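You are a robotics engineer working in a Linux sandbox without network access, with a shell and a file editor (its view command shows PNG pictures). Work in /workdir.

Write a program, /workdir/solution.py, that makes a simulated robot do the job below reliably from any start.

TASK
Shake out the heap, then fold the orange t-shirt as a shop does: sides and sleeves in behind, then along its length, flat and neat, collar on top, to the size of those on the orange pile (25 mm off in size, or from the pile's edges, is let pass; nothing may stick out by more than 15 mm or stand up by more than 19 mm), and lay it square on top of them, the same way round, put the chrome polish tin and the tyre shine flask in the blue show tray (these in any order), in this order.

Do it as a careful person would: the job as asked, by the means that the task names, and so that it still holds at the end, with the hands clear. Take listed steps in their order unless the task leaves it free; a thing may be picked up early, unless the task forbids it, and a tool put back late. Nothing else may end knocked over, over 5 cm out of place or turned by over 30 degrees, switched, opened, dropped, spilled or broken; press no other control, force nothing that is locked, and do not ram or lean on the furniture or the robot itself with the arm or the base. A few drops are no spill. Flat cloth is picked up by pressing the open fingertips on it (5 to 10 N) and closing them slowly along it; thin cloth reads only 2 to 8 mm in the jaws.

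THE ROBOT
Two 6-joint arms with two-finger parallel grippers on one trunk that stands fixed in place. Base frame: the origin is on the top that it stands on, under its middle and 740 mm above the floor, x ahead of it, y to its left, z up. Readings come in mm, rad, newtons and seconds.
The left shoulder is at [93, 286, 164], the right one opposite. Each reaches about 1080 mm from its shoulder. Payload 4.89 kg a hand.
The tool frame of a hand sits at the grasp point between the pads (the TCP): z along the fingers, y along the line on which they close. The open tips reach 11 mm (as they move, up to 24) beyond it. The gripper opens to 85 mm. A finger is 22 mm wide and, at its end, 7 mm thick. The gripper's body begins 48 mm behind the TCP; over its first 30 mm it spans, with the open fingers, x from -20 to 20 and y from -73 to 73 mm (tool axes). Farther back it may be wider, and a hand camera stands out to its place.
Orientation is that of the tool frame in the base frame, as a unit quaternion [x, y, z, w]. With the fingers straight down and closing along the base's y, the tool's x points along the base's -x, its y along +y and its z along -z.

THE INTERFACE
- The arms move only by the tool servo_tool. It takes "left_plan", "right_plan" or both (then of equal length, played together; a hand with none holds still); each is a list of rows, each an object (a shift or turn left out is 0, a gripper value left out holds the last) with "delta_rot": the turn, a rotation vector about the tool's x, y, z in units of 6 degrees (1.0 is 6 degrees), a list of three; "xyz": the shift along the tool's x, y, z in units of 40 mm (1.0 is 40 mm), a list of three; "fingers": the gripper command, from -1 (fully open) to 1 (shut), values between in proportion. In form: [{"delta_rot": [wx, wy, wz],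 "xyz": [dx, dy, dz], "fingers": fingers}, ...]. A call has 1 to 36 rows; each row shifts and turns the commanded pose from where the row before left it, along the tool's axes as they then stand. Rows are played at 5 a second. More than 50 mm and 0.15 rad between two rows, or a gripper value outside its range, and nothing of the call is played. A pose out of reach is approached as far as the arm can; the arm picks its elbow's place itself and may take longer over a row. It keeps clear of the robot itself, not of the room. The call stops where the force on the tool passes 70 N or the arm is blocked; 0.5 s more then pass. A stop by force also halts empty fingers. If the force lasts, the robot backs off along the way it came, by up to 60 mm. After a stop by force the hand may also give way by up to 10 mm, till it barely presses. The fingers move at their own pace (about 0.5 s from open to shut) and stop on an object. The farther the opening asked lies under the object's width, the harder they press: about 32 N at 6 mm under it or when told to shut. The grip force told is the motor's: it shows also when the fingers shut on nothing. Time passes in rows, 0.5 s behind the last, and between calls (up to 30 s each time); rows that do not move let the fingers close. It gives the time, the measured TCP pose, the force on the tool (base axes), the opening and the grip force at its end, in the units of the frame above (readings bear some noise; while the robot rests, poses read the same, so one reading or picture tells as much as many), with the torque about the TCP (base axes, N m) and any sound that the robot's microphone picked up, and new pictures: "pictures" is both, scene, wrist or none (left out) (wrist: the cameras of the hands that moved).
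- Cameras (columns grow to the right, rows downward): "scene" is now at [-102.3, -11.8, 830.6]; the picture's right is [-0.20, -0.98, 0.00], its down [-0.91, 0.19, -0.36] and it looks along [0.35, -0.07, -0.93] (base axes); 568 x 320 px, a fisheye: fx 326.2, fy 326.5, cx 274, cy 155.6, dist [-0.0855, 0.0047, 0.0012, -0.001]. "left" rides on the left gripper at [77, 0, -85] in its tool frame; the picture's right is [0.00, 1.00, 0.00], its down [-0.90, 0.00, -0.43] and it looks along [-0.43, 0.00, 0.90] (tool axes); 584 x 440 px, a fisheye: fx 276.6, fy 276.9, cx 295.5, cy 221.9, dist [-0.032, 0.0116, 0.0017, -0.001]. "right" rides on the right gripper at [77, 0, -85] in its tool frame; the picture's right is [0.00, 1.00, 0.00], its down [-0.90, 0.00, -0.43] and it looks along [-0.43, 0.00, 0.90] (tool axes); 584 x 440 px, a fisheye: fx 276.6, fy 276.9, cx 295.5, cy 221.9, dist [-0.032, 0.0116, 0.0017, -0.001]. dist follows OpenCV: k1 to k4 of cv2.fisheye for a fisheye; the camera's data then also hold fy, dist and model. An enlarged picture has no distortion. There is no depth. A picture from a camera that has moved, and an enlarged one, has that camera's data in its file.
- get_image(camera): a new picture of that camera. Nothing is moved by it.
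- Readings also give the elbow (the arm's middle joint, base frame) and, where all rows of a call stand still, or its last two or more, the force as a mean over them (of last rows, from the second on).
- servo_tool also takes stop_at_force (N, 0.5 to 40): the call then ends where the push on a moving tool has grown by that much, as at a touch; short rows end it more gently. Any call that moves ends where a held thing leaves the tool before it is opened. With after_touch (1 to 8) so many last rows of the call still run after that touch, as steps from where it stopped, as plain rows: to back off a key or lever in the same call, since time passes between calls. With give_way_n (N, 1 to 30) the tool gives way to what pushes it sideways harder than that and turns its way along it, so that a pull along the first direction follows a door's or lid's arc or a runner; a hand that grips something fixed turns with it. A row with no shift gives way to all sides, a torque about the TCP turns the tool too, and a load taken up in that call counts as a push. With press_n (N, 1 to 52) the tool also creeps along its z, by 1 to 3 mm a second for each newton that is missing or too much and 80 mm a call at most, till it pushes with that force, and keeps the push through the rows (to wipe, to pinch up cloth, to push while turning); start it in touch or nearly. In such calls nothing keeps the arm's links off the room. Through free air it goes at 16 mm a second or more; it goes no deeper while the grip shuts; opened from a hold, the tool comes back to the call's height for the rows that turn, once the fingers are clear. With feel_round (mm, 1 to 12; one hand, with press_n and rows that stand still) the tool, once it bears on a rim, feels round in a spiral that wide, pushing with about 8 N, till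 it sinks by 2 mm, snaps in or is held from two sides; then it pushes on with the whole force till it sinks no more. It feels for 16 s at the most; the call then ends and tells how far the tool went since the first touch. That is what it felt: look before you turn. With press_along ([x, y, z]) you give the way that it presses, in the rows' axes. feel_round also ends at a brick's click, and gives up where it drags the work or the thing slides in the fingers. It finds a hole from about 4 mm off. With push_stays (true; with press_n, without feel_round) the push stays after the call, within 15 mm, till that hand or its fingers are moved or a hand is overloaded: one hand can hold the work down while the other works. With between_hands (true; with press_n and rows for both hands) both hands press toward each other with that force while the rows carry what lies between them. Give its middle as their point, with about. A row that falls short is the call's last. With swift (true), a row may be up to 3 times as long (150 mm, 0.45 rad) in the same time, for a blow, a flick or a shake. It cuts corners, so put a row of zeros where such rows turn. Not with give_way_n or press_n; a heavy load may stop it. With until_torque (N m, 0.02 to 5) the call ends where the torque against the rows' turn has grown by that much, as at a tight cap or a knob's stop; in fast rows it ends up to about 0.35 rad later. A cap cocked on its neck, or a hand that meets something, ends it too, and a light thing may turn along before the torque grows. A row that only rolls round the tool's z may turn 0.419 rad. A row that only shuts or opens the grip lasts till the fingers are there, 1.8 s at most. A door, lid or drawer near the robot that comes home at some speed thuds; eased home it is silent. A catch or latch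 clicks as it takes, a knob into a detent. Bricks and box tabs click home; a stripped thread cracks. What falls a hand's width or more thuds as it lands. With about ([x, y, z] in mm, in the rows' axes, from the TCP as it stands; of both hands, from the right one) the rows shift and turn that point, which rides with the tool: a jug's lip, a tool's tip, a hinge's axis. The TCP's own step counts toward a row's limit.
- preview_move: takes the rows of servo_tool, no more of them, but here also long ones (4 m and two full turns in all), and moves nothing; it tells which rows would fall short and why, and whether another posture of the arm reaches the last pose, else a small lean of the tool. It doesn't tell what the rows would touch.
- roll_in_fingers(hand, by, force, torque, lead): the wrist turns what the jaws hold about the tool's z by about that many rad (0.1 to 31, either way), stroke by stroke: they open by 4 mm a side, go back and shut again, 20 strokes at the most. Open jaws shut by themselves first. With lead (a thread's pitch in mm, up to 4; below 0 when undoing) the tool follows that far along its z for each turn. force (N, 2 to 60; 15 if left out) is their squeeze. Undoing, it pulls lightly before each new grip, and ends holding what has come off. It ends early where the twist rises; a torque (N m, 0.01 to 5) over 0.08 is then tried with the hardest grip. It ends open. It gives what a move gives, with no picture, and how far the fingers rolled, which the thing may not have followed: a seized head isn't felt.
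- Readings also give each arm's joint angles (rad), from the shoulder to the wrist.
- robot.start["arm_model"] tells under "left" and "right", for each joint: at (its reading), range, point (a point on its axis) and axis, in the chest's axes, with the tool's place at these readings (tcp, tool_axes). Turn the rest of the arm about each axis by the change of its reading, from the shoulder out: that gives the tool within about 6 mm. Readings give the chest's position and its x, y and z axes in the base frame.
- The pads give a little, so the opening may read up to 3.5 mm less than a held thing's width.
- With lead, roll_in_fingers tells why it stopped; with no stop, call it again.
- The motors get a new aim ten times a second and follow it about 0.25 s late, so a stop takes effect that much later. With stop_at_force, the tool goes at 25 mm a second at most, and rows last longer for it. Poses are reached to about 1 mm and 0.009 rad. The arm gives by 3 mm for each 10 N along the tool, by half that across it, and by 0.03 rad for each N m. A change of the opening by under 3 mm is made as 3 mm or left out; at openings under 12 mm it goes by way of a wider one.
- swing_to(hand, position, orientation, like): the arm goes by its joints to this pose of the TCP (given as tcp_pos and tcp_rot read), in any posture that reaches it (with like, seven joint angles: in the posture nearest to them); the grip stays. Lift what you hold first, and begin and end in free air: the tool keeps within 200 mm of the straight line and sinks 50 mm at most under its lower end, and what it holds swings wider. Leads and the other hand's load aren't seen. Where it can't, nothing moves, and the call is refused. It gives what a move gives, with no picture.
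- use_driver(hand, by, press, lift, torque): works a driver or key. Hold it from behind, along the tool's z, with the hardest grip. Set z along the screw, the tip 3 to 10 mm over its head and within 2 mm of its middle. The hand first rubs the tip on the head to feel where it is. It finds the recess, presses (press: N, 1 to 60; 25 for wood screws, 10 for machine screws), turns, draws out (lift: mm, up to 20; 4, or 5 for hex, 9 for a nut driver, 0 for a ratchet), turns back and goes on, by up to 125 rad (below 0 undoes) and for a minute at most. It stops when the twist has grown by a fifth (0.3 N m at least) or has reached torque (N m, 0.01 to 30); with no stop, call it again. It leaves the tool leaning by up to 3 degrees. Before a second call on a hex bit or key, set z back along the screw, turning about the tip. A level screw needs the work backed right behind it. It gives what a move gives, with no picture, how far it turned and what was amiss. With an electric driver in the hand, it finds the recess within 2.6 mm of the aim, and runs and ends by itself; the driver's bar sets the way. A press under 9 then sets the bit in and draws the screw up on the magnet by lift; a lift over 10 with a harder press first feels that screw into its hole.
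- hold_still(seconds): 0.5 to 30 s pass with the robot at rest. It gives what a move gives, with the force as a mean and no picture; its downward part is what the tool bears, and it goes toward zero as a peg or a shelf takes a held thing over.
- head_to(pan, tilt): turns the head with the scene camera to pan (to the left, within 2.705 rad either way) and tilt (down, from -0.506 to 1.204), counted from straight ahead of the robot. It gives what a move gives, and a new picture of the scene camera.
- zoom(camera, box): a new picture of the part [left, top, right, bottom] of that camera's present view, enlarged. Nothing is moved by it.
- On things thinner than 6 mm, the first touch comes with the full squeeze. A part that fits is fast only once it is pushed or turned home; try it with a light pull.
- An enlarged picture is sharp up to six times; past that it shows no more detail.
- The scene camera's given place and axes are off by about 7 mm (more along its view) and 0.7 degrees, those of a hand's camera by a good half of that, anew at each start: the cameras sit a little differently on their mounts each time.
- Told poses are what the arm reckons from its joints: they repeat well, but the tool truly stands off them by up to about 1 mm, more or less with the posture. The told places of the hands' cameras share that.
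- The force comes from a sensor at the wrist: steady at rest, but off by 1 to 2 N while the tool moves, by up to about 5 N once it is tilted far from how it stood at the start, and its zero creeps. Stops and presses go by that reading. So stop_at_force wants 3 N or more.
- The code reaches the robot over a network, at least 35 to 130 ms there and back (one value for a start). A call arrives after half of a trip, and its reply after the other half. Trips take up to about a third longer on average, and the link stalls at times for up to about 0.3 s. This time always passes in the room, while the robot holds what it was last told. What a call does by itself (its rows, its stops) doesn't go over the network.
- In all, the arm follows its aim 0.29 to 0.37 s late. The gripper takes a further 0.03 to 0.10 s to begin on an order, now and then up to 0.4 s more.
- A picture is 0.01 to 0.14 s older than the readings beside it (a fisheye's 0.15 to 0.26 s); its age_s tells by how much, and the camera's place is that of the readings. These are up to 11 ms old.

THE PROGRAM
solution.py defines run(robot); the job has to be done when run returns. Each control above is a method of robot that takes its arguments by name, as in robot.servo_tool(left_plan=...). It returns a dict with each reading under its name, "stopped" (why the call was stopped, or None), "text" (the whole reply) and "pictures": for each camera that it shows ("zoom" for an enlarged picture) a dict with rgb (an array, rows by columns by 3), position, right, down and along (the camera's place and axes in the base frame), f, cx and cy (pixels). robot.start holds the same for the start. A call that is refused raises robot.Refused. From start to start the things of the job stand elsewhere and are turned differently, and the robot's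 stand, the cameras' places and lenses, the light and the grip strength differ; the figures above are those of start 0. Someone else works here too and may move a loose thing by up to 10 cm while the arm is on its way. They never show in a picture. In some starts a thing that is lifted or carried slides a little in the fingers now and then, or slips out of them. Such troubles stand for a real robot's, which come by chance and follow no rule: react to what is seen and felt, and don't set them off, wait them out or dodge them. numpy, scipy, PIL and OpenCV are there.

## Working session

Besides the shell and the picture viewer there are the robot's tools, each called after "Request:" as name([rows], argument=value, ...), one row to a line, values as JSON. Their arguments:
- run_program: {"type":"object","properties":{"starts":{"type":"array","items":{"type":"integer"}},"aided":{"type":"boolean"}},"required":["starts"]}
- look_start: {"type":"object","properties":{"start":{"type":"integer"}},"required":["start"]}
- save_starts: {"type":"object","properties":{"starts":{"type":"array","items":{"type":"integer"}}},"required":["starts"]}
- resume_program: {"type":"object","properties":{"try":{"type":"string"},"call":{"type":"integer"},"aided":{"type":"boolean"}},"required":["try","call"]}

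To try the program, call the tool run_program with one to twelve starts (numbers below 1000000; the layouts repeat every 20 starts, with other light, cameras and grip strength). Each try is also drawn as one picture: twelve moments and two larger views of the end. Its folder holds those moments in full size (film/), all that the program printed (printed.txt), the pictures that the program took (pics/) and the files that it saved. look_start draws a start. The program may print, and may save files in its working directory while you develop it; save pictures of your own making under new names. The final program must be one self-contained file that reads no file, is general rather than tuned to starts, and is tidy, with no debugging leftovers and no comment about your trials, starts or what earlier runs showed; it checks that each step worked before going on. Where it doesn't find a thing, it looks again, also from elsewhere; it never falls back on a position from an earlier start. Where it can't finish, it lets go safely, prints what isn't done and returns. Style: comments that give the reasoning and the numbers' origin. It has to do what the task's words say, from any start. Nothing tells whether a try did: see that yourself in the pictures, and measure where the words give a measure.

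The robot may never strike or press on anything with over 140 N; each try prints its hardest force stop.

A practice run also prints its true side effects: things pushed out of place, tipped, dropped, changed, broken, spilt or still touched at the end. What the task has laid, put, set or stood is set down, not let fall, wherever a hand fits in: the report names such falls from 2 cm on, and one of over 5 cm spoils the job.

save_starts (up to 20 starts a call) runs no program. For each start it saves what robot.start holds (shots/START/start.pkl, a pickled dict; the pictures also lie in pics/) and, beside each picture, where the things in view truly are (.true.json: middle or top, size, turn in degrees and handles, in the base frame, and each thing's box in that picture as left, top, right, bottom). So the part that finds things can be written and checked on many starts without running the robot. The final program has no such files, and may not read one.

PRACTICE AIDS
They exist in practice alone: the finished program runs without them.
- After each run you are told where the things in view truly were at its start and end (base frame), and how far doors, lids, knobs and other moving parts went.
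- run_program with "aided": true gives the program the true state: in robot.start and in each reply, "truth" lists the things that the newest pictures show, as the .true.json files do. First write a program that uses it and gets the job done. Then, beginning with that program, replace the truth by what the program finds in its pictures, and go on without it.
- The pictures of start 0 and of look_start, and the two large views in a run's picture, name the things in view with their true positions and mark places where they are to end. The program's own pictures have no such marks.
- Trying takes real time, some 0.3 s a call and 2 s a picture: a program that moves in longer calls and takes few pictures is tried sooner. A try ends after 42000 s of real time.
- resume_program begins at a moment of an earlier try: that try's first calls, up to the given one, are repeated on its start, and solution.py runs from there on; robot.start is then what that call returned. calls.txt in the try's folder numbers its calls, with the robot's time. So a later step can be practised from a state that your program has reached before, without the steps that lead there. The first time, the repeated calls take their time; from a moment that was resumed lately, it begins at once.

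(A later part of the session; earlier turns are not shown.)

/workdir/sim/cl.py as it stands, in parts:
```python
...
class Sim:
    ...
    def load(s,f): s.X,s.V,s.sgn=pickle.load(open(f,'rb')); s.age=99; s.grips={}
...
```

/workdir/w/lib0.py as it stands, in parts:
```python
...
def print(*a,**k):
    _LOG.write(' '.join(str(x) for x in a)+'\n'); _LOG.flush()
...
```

View /workdir/w/t1.png

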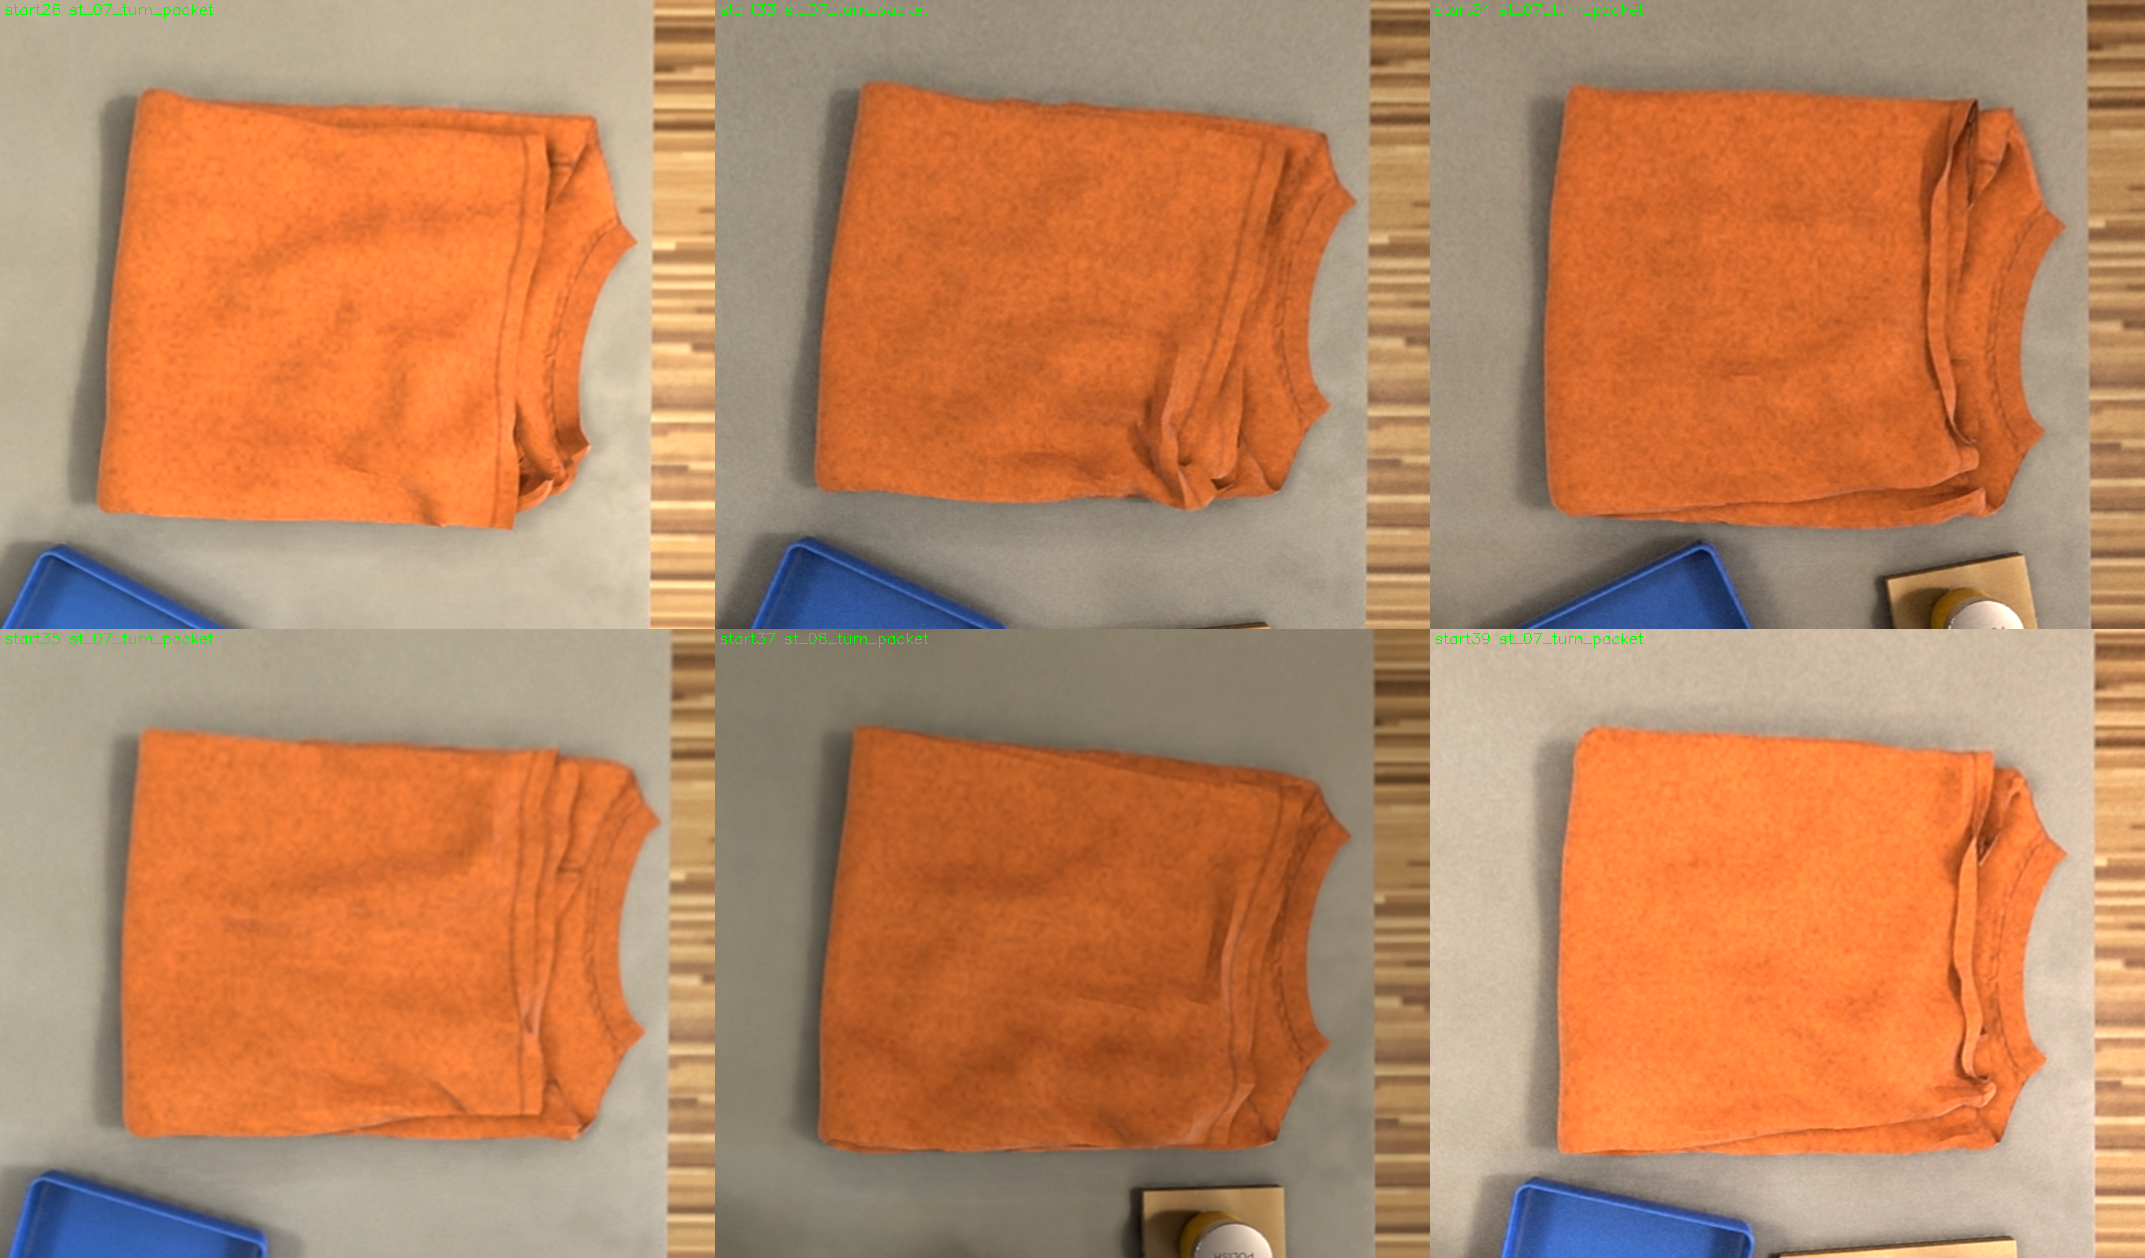

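View /workdir/w/t2.png

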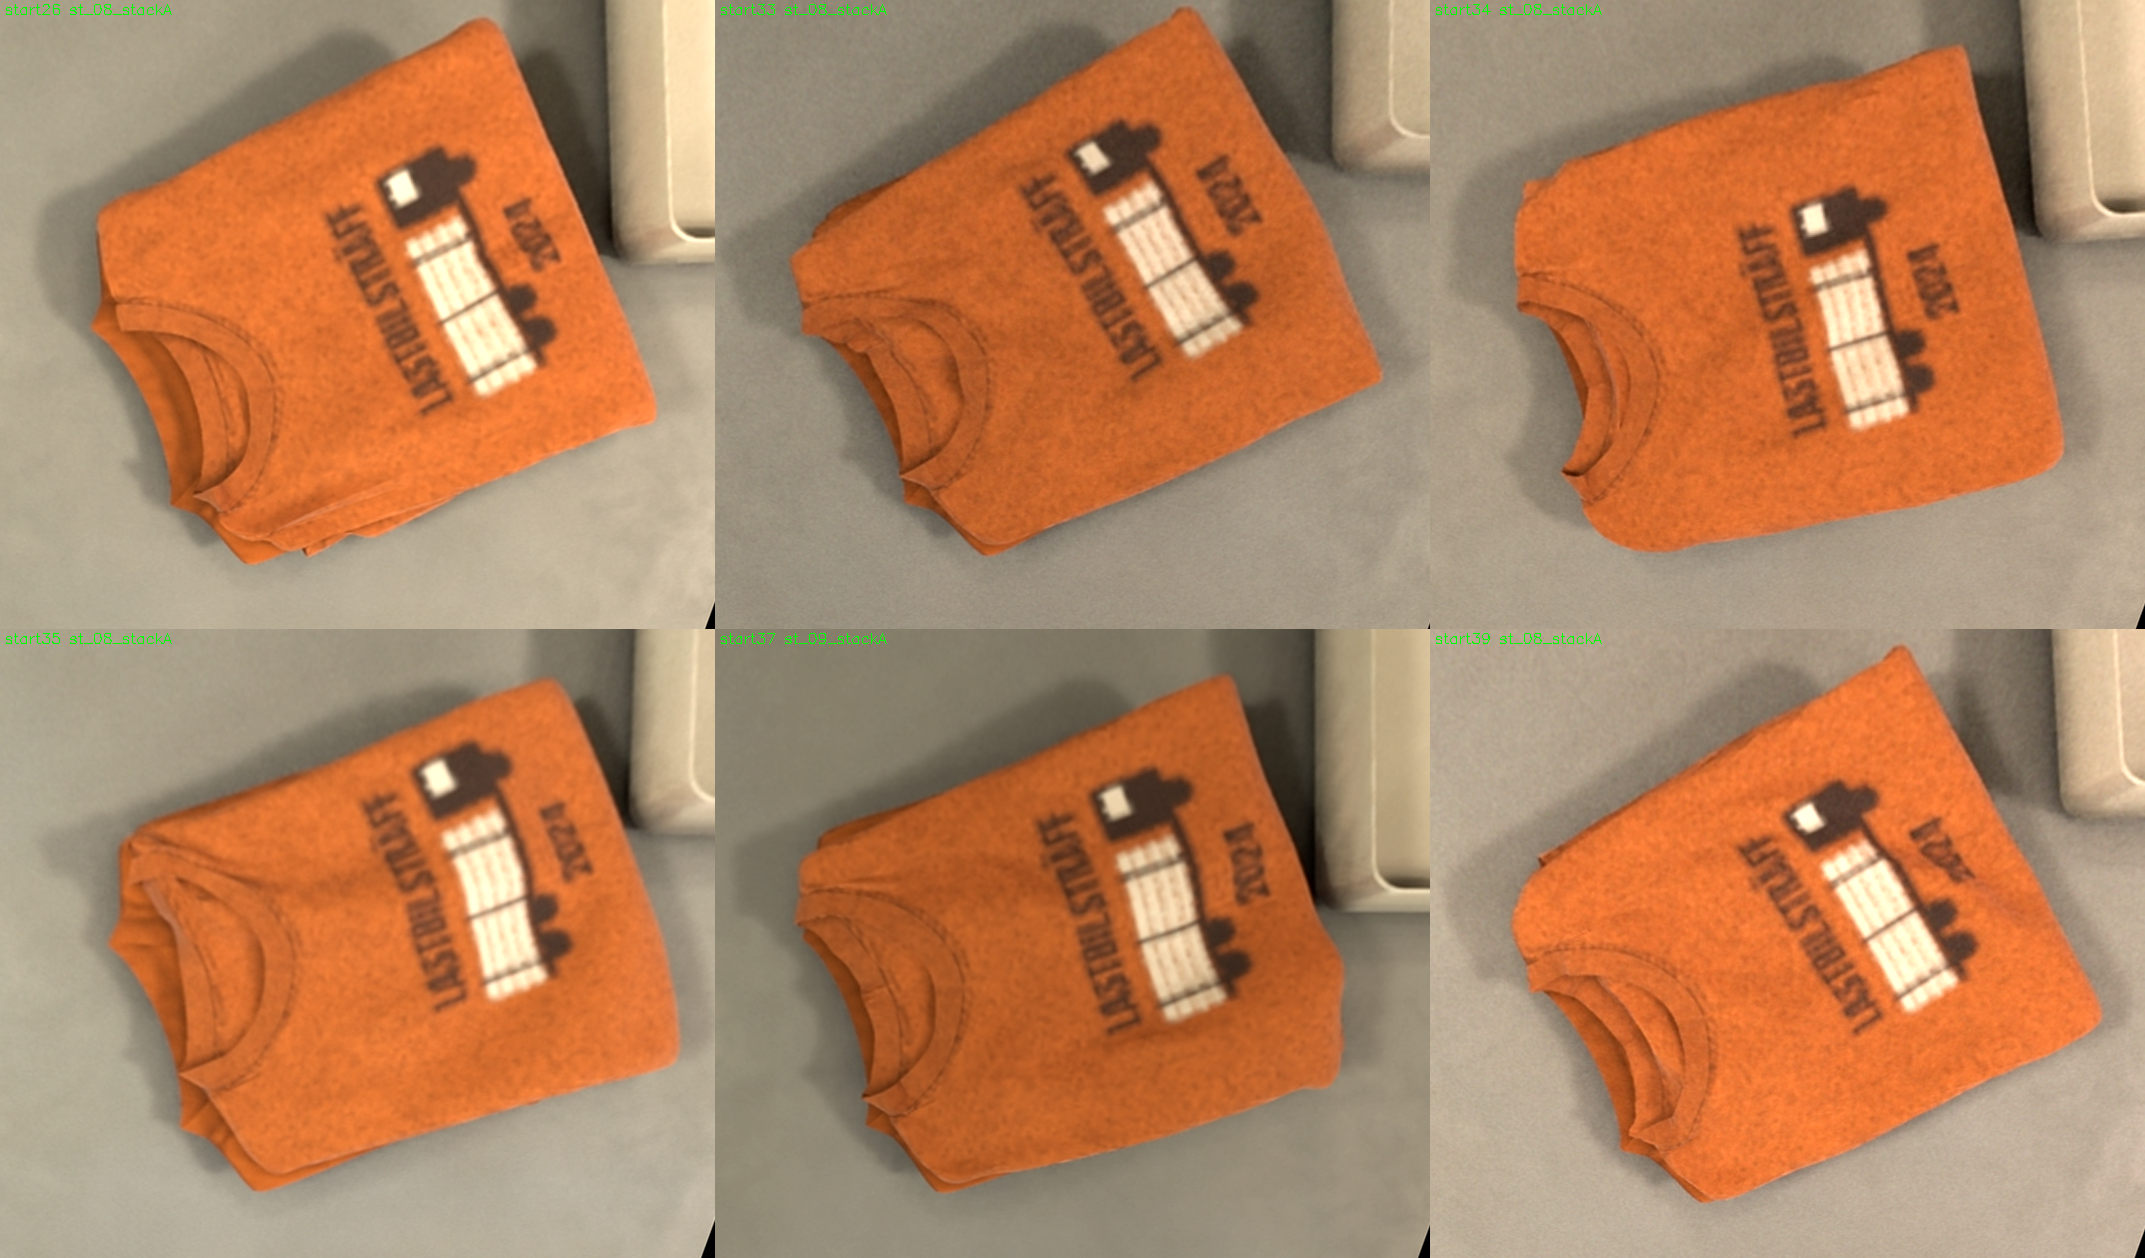

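View /workdir/w/t3.png

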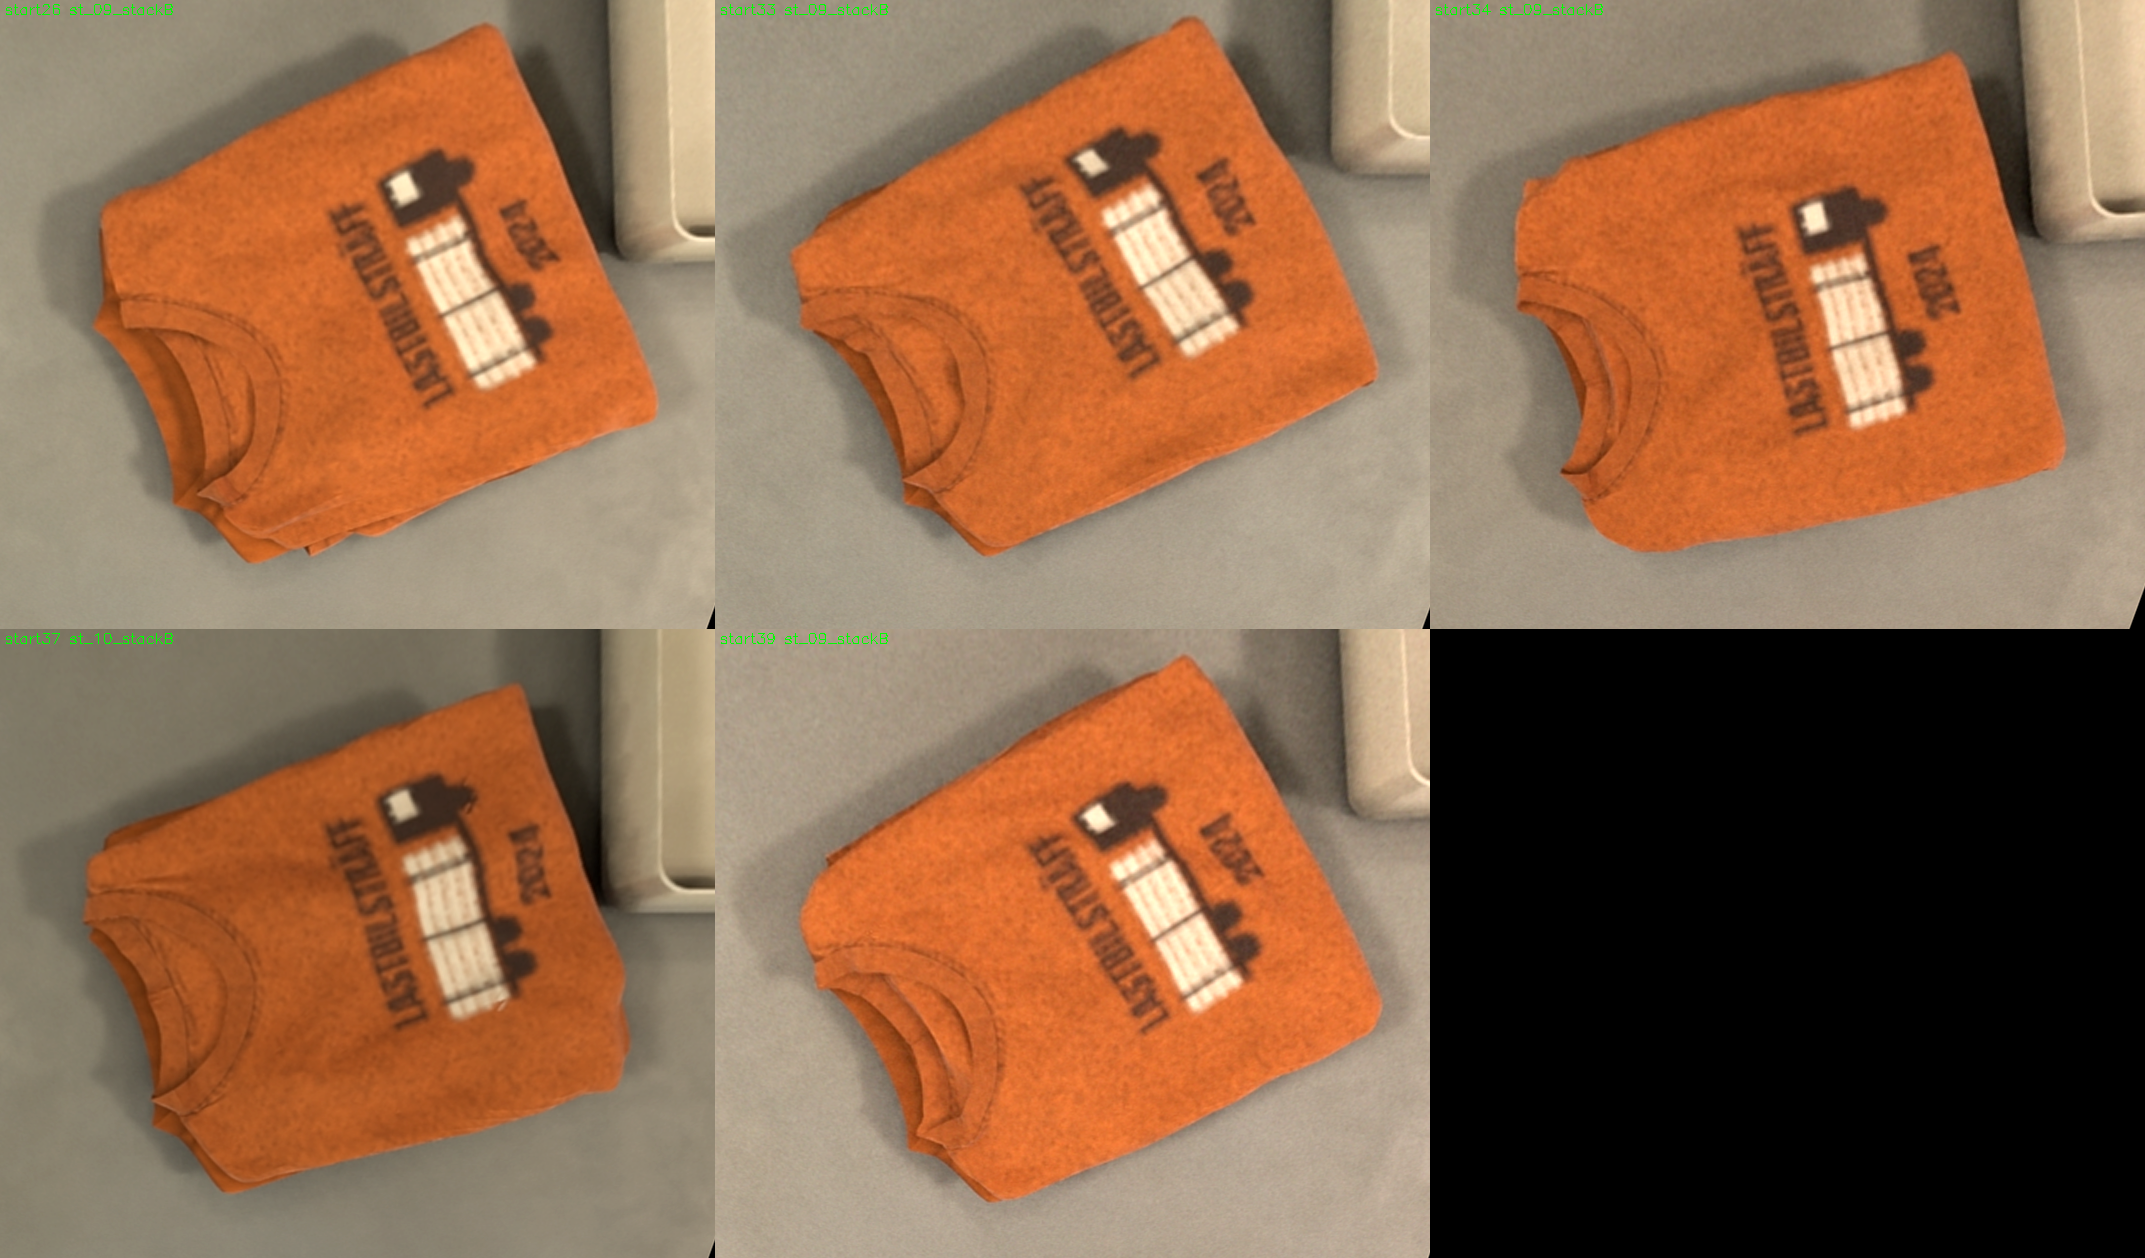

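```bash
cd /workdir && python3 - <<'E'
import pickle,glob
for d in sorted(glob.glob('runs/017_*')):
    log=pickle.load(open(d+'/log.pkl','rb'))
    last=None
    for n,name,_,o in log:
        for t in o.get('truth') or []:
            if t['name']=='orange t-shirt': last=t; 
        if o.get('truth') and any(t['name']=='folded orange t-shirt' for t in o['truth']): pl=[t for t in o['truth'] if 'pile' in t['name'] or 'folded' in t['name']]
    print(d,{k:v for k,v in last.items()})
    if d.endswith('34'): print(pl)
E
python3 w/st.py '017_*/st_*stackB*'
```

```text
runs/017_start26 {'name': 'orange t-shirt', 'centre': [602.0, 495.0, 53.0], 'corners': [[499.0, 687.0, 39.0], [426.0, 400.0, 39.0], [677.0, 310.0, 52.0], [778.0, 579.0, 58.0]], 'top_z': 77.0, 'own_corners': [[456.0, 467.0, 46.0], [523.0, 604.0, 50.0], [536.0, 493.0, 44.0], [619.0, 515.0, 57.0]], 'lies_open': 0.27, 'neck': [450.0, 547.0, 44.0]}
runs/017_start33 {'name': 'orange t-shirt', 'centre': [574.0, 492.0, 50.0], 'corners': [[434.0, 669.0, 51.0], [386.0, 418.0, 40.0], [667.0, 316.0, 47.0], [751.0, 586.0, 48.0]], 'top_z': 71.0, 'own_corners': [[422.0, 463.0, 46.0], [439.0, 561.0, 50.0], [519.0, 443.0, 47.0], [580.0, 535.0, 54.0]], 'lies_open': 0.28, 'neck': [414.0, 561.0, 41.0]}
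runs/017_start34 {'name': 'orange t-shirt', 'centre': [609.0, 500.0, 49.0], 'corners': [[533.0, 705.0, 51.0], [395.0, 466.0, 39.0], [657.0, 289.0, 50.0], [802.0, 552.0, 63.0]], 'top_z': 71.0, 'own_corners': [[484.0, 534.0, 45.0], [518.0, 614.0, 49.0], [558.0, 501.0, 47.0], [608.0, 526.0, 49.0]], 'lies_open': 0.3, 'neck': [457.0, 580.0, 41.0]}
[{'name': 'folded orange t-shirt', 'centre': [595.0, 506.0, 29.0], 'size': [286.0, 372.0, 20.0], 'yaw': 62.0, 'tilt': 0, 'foot_top_z': [20.0, 39.0]}, {'name': 'folded orange t-shirt', 'centre': [602.0, 508.0, 10.0], 'size': [286.0, 372.0, 20.0], 'yaw': 59.0, 'tilt': 0, 'foot_top_z': [0.0, 20.0]}]
runs/017_start35 {'name': 'orange t-shirt', 'centre': [604.0, 490.0, 53.0], 'corners': [[500.0, 674.0, 51.0], [413.0, 438.0, 48.0], [663.0, 301.0, 47.0], [793.0, 550.0, 46.0]], 'top_z': 80.0, 'own_corners': [[481.0, 518.0, 48.0], [544.0, 605.0, 49.0], [543.0, 448.0, 48.0], [596.0, 536.0, 66.0]], 'lies_open': 0.26, 'neck': [466.0, 593.0, 41.0]}
runs/017_start37 {'name': 'orange t-shirt', 'centre': [560.0, 461.0, 52.0], 'corners': [[450.0, 653.0, 55.0], [363.0, 424.0, 43.0], [596.0, 278.0, 58.0], [744.0, 526.0, 60.0]], 'top_z': 76.0, 'own_corners': [[419.0, 456.0, 54.0], [437.0, 550.0, 49.0], [542.0, 413.0, 44.0], [568.0, 494.0, 64.0]], 'lies_open': 0.26, 'neck': [410.0, 556.0, 45.0]}
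runs/017_start39 {'name': 'orange t-shirt', 'centre': [566.0, 482.0, 50.0], 'corners': [[420.0, 641.0, 52.0], [376.0, 394.0, 45.0], [662.0, 296.0, 48.0], [742.0, 577.0, 40.0]], 'top_z': 70.0, 'own_corners': [[429.0, 489.0, 54.0], [449.0, 558.0, 52.0], [521.0, 444.0, 46.0], [561.0, 519.0, 51.0]], 'lies_open': 0.28, 'neck': [409.0, 526.0, 44.0]}
017_start26 st_09_stackB.pkl pct 10/50/75/90/98/max [ 0. 17. 23. 28. 31. 33.]
017_start33 st_09_stackB.pkl pct 10/50/75/90/98/max [ 6. 18. 21. 24. 28. 29.]
017_start34 st_09_stackB.pkl pct 10/50/75/90/98/max [ 6. 15. 17. 18. 21. 73.]
017_start37 st_10_stackB.pkl pct 10/50/75/90/98/max [11. 24. 28. 30. 33. 35.]
017_start39 st_09_stackB.pkl pct 10/50/75/90/98/max [ 7. 15. 17. 19. 20. 22.]
```

View /workdir/w/t.png

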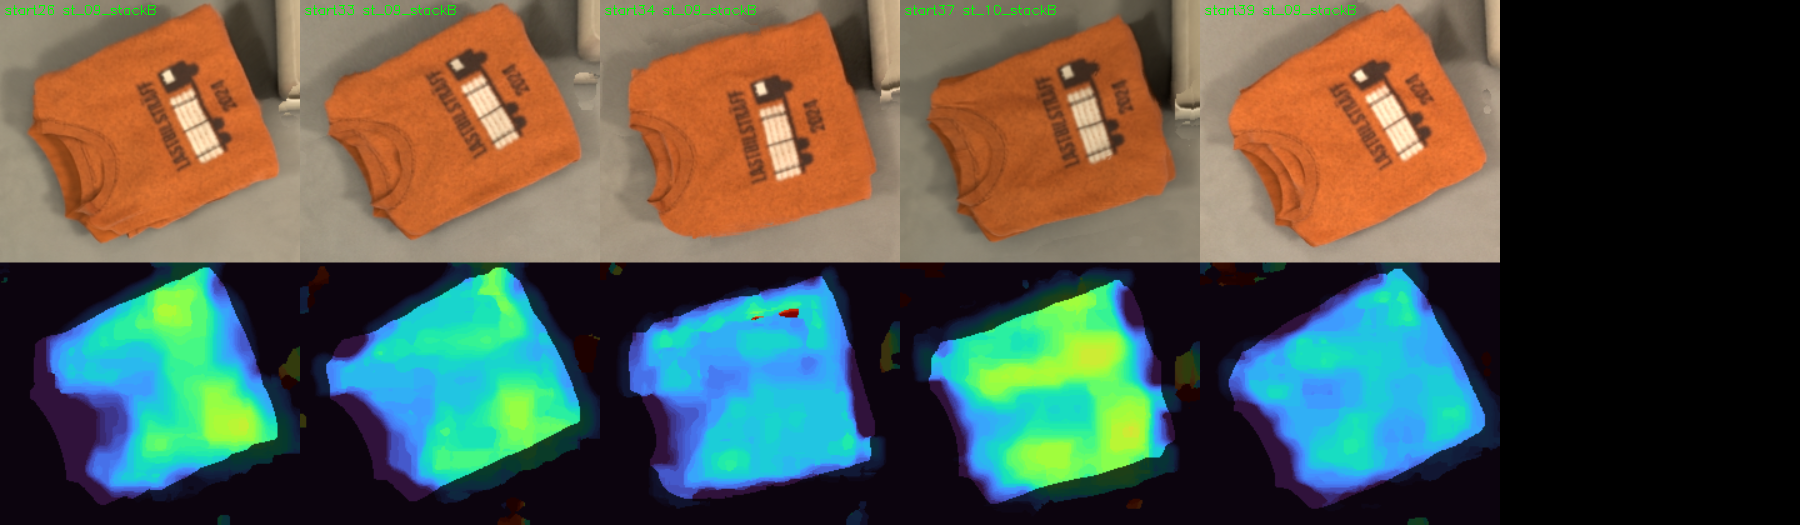

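```bash
cd /workdir && cat w/show.py; grep -hE '^== (lay_face_down|fold_side)|^print .*(fold_side|fold_hem)' runs/017_*/log.txt | cut -c1-250; SC=1 COLS=3 python3 w/show.py '017_*' 'v_01*' && cp w/t.png w/t1.png;  SC=0.9 COLS=4 python3 w/show.py '017_*' 'v_0[23]*' && cp w/t.png w/t2.png
```

```text
import sys,glob,os
sys.path.insert(0,'/workdir/w')
from geo import *
# show.py run_dir pattern... -> w/t.png
d=sys.argv[1]; a=[]
sc=float(os.environ.get('SC',1)); cols=int(os.environ.get('COLS',3))
for pat in sys.argv[2:]:
    for f in sorted(glob.glob(f'/workdir/runs/{d}/{pat}')):
        im=cv2.imread(f); im=cv2.resize(im,None,fx=sc,fy=sc,interpolation=cv2.INTER_AREA)
        cv2.putText(im,f.split('/')[3][:12]+' '+os.path.basename(f)[:-4],(4,14),0,0.45,(0,255,0),1); a.append(im)
cv2.imwrite('/workdir/w/t.png',tile(a,cols))
== lay_face_down ([592.1  48.8], [ 448.9 -448.3], [0.5 0.9]) min 11.1
print None collar [array([625.5, 216.5]), array([0.2, 1. ])] chosen fold_side
== fold_side (Blob(Box([ 509.4 -117.9] 2.2deg 490x689) area 256585 fill 0.76), [ 750.  -100.5], [-0.  1.], [256.5  68. ], [ 373.5 -434.5]) min 15.5
print None collar [array([618., 215.]), array([0.2, 1. ])] chosen fold_hem
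== lay_face_down ([563.8  63.7], [ 418.9 -441.2], [0.5 0.9]) min 11.8
print None collar [array([589.5, 224. ]), array([0.1, 1. ])] chosen fold_side
== fold_side (Blob(Box([ 485.8 -115.9] 1.7deg 516x686) area 269264 fill 0.76), [738.3 -95.9], [-0.  1.], [222.   60.5], [ 360. -442.]) min 19.2
print None collar [array([582. , 222.5]), array([0.1, 1. ])] chosen fold_hem
== lay_face_down ([565.7  53. ], [ 414.1 -448.6], [0.4 0.9]) min 12.2
print None collar [array([599.2, 227. ]), array([0., 1.])] chosen fold_side
== fold_side (Blob(Box([ 506.9 -115.9] 3.4deg 496x689) area 263862 fill 0.77), [749.  -87.3], [-0.  1.], [249.   42.5], [ 384.  -449.5]) min 18.2
print None collar [array([595.5, 224. ]), array([0., 1.])] chosen fold_hem
== lay_face_down ([574.9  52.9], [ 448.6 -461.7], [0.4 0.9]) min 11.5
print None collar [array([594., 218.]), array([0., 1.])] chosen fold_side
== fold_side (Blob(Box([ 495.1 -126.7] 2.2deg 526x690) area 279981 fill 0.77), [753.5 -96.5], [-0.  1.], [225.   45.5], [ 370.5 -463. ]) min 18.6
print None collar [array([586.5, 215.8]), array([0., 1.])] chosen fold_hem
== lay_face_down ([563.4  70.7], [ 346.7 -439.3], [0.4 0.9]) min 10.7
print None collar [array([489. , 206.8]), array([0., 1.])] chosen fold_side
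== fold_side (Blob(Box([ 394.2 -136.5] 2.4deg 522x689) area 275071 fill 0.76), [ 650.6 -109.1], [-0.  1.], [126.   21.5], [ 277.5 -484. ]) min 16.7
print None collar [array([480., 203.]), array([0., 1.])] chosen fold_hem
print None collar [array([478.5, 221. ]), array([-0.,  1.])] chosen fold_hem
== lay_face_down ([565.5  68.2], [ 399.8 -434.9], [0.5 0.9]) min 12.7
print None collar [array([565.5, 223.2]), array([0., 1.])] chosen fold_side
== fold_side (Blob(Box([ 473.  -118.4] 3.4deg 505x684) area 266051 fill 0.77), [719.2 -92.5], [-0.  1.], [210.  50.], [ 351.  -449.5]) min 18.4
print None collar [array([559.5, 221. ]), array([0., 1.])] chosen fold_hem
```

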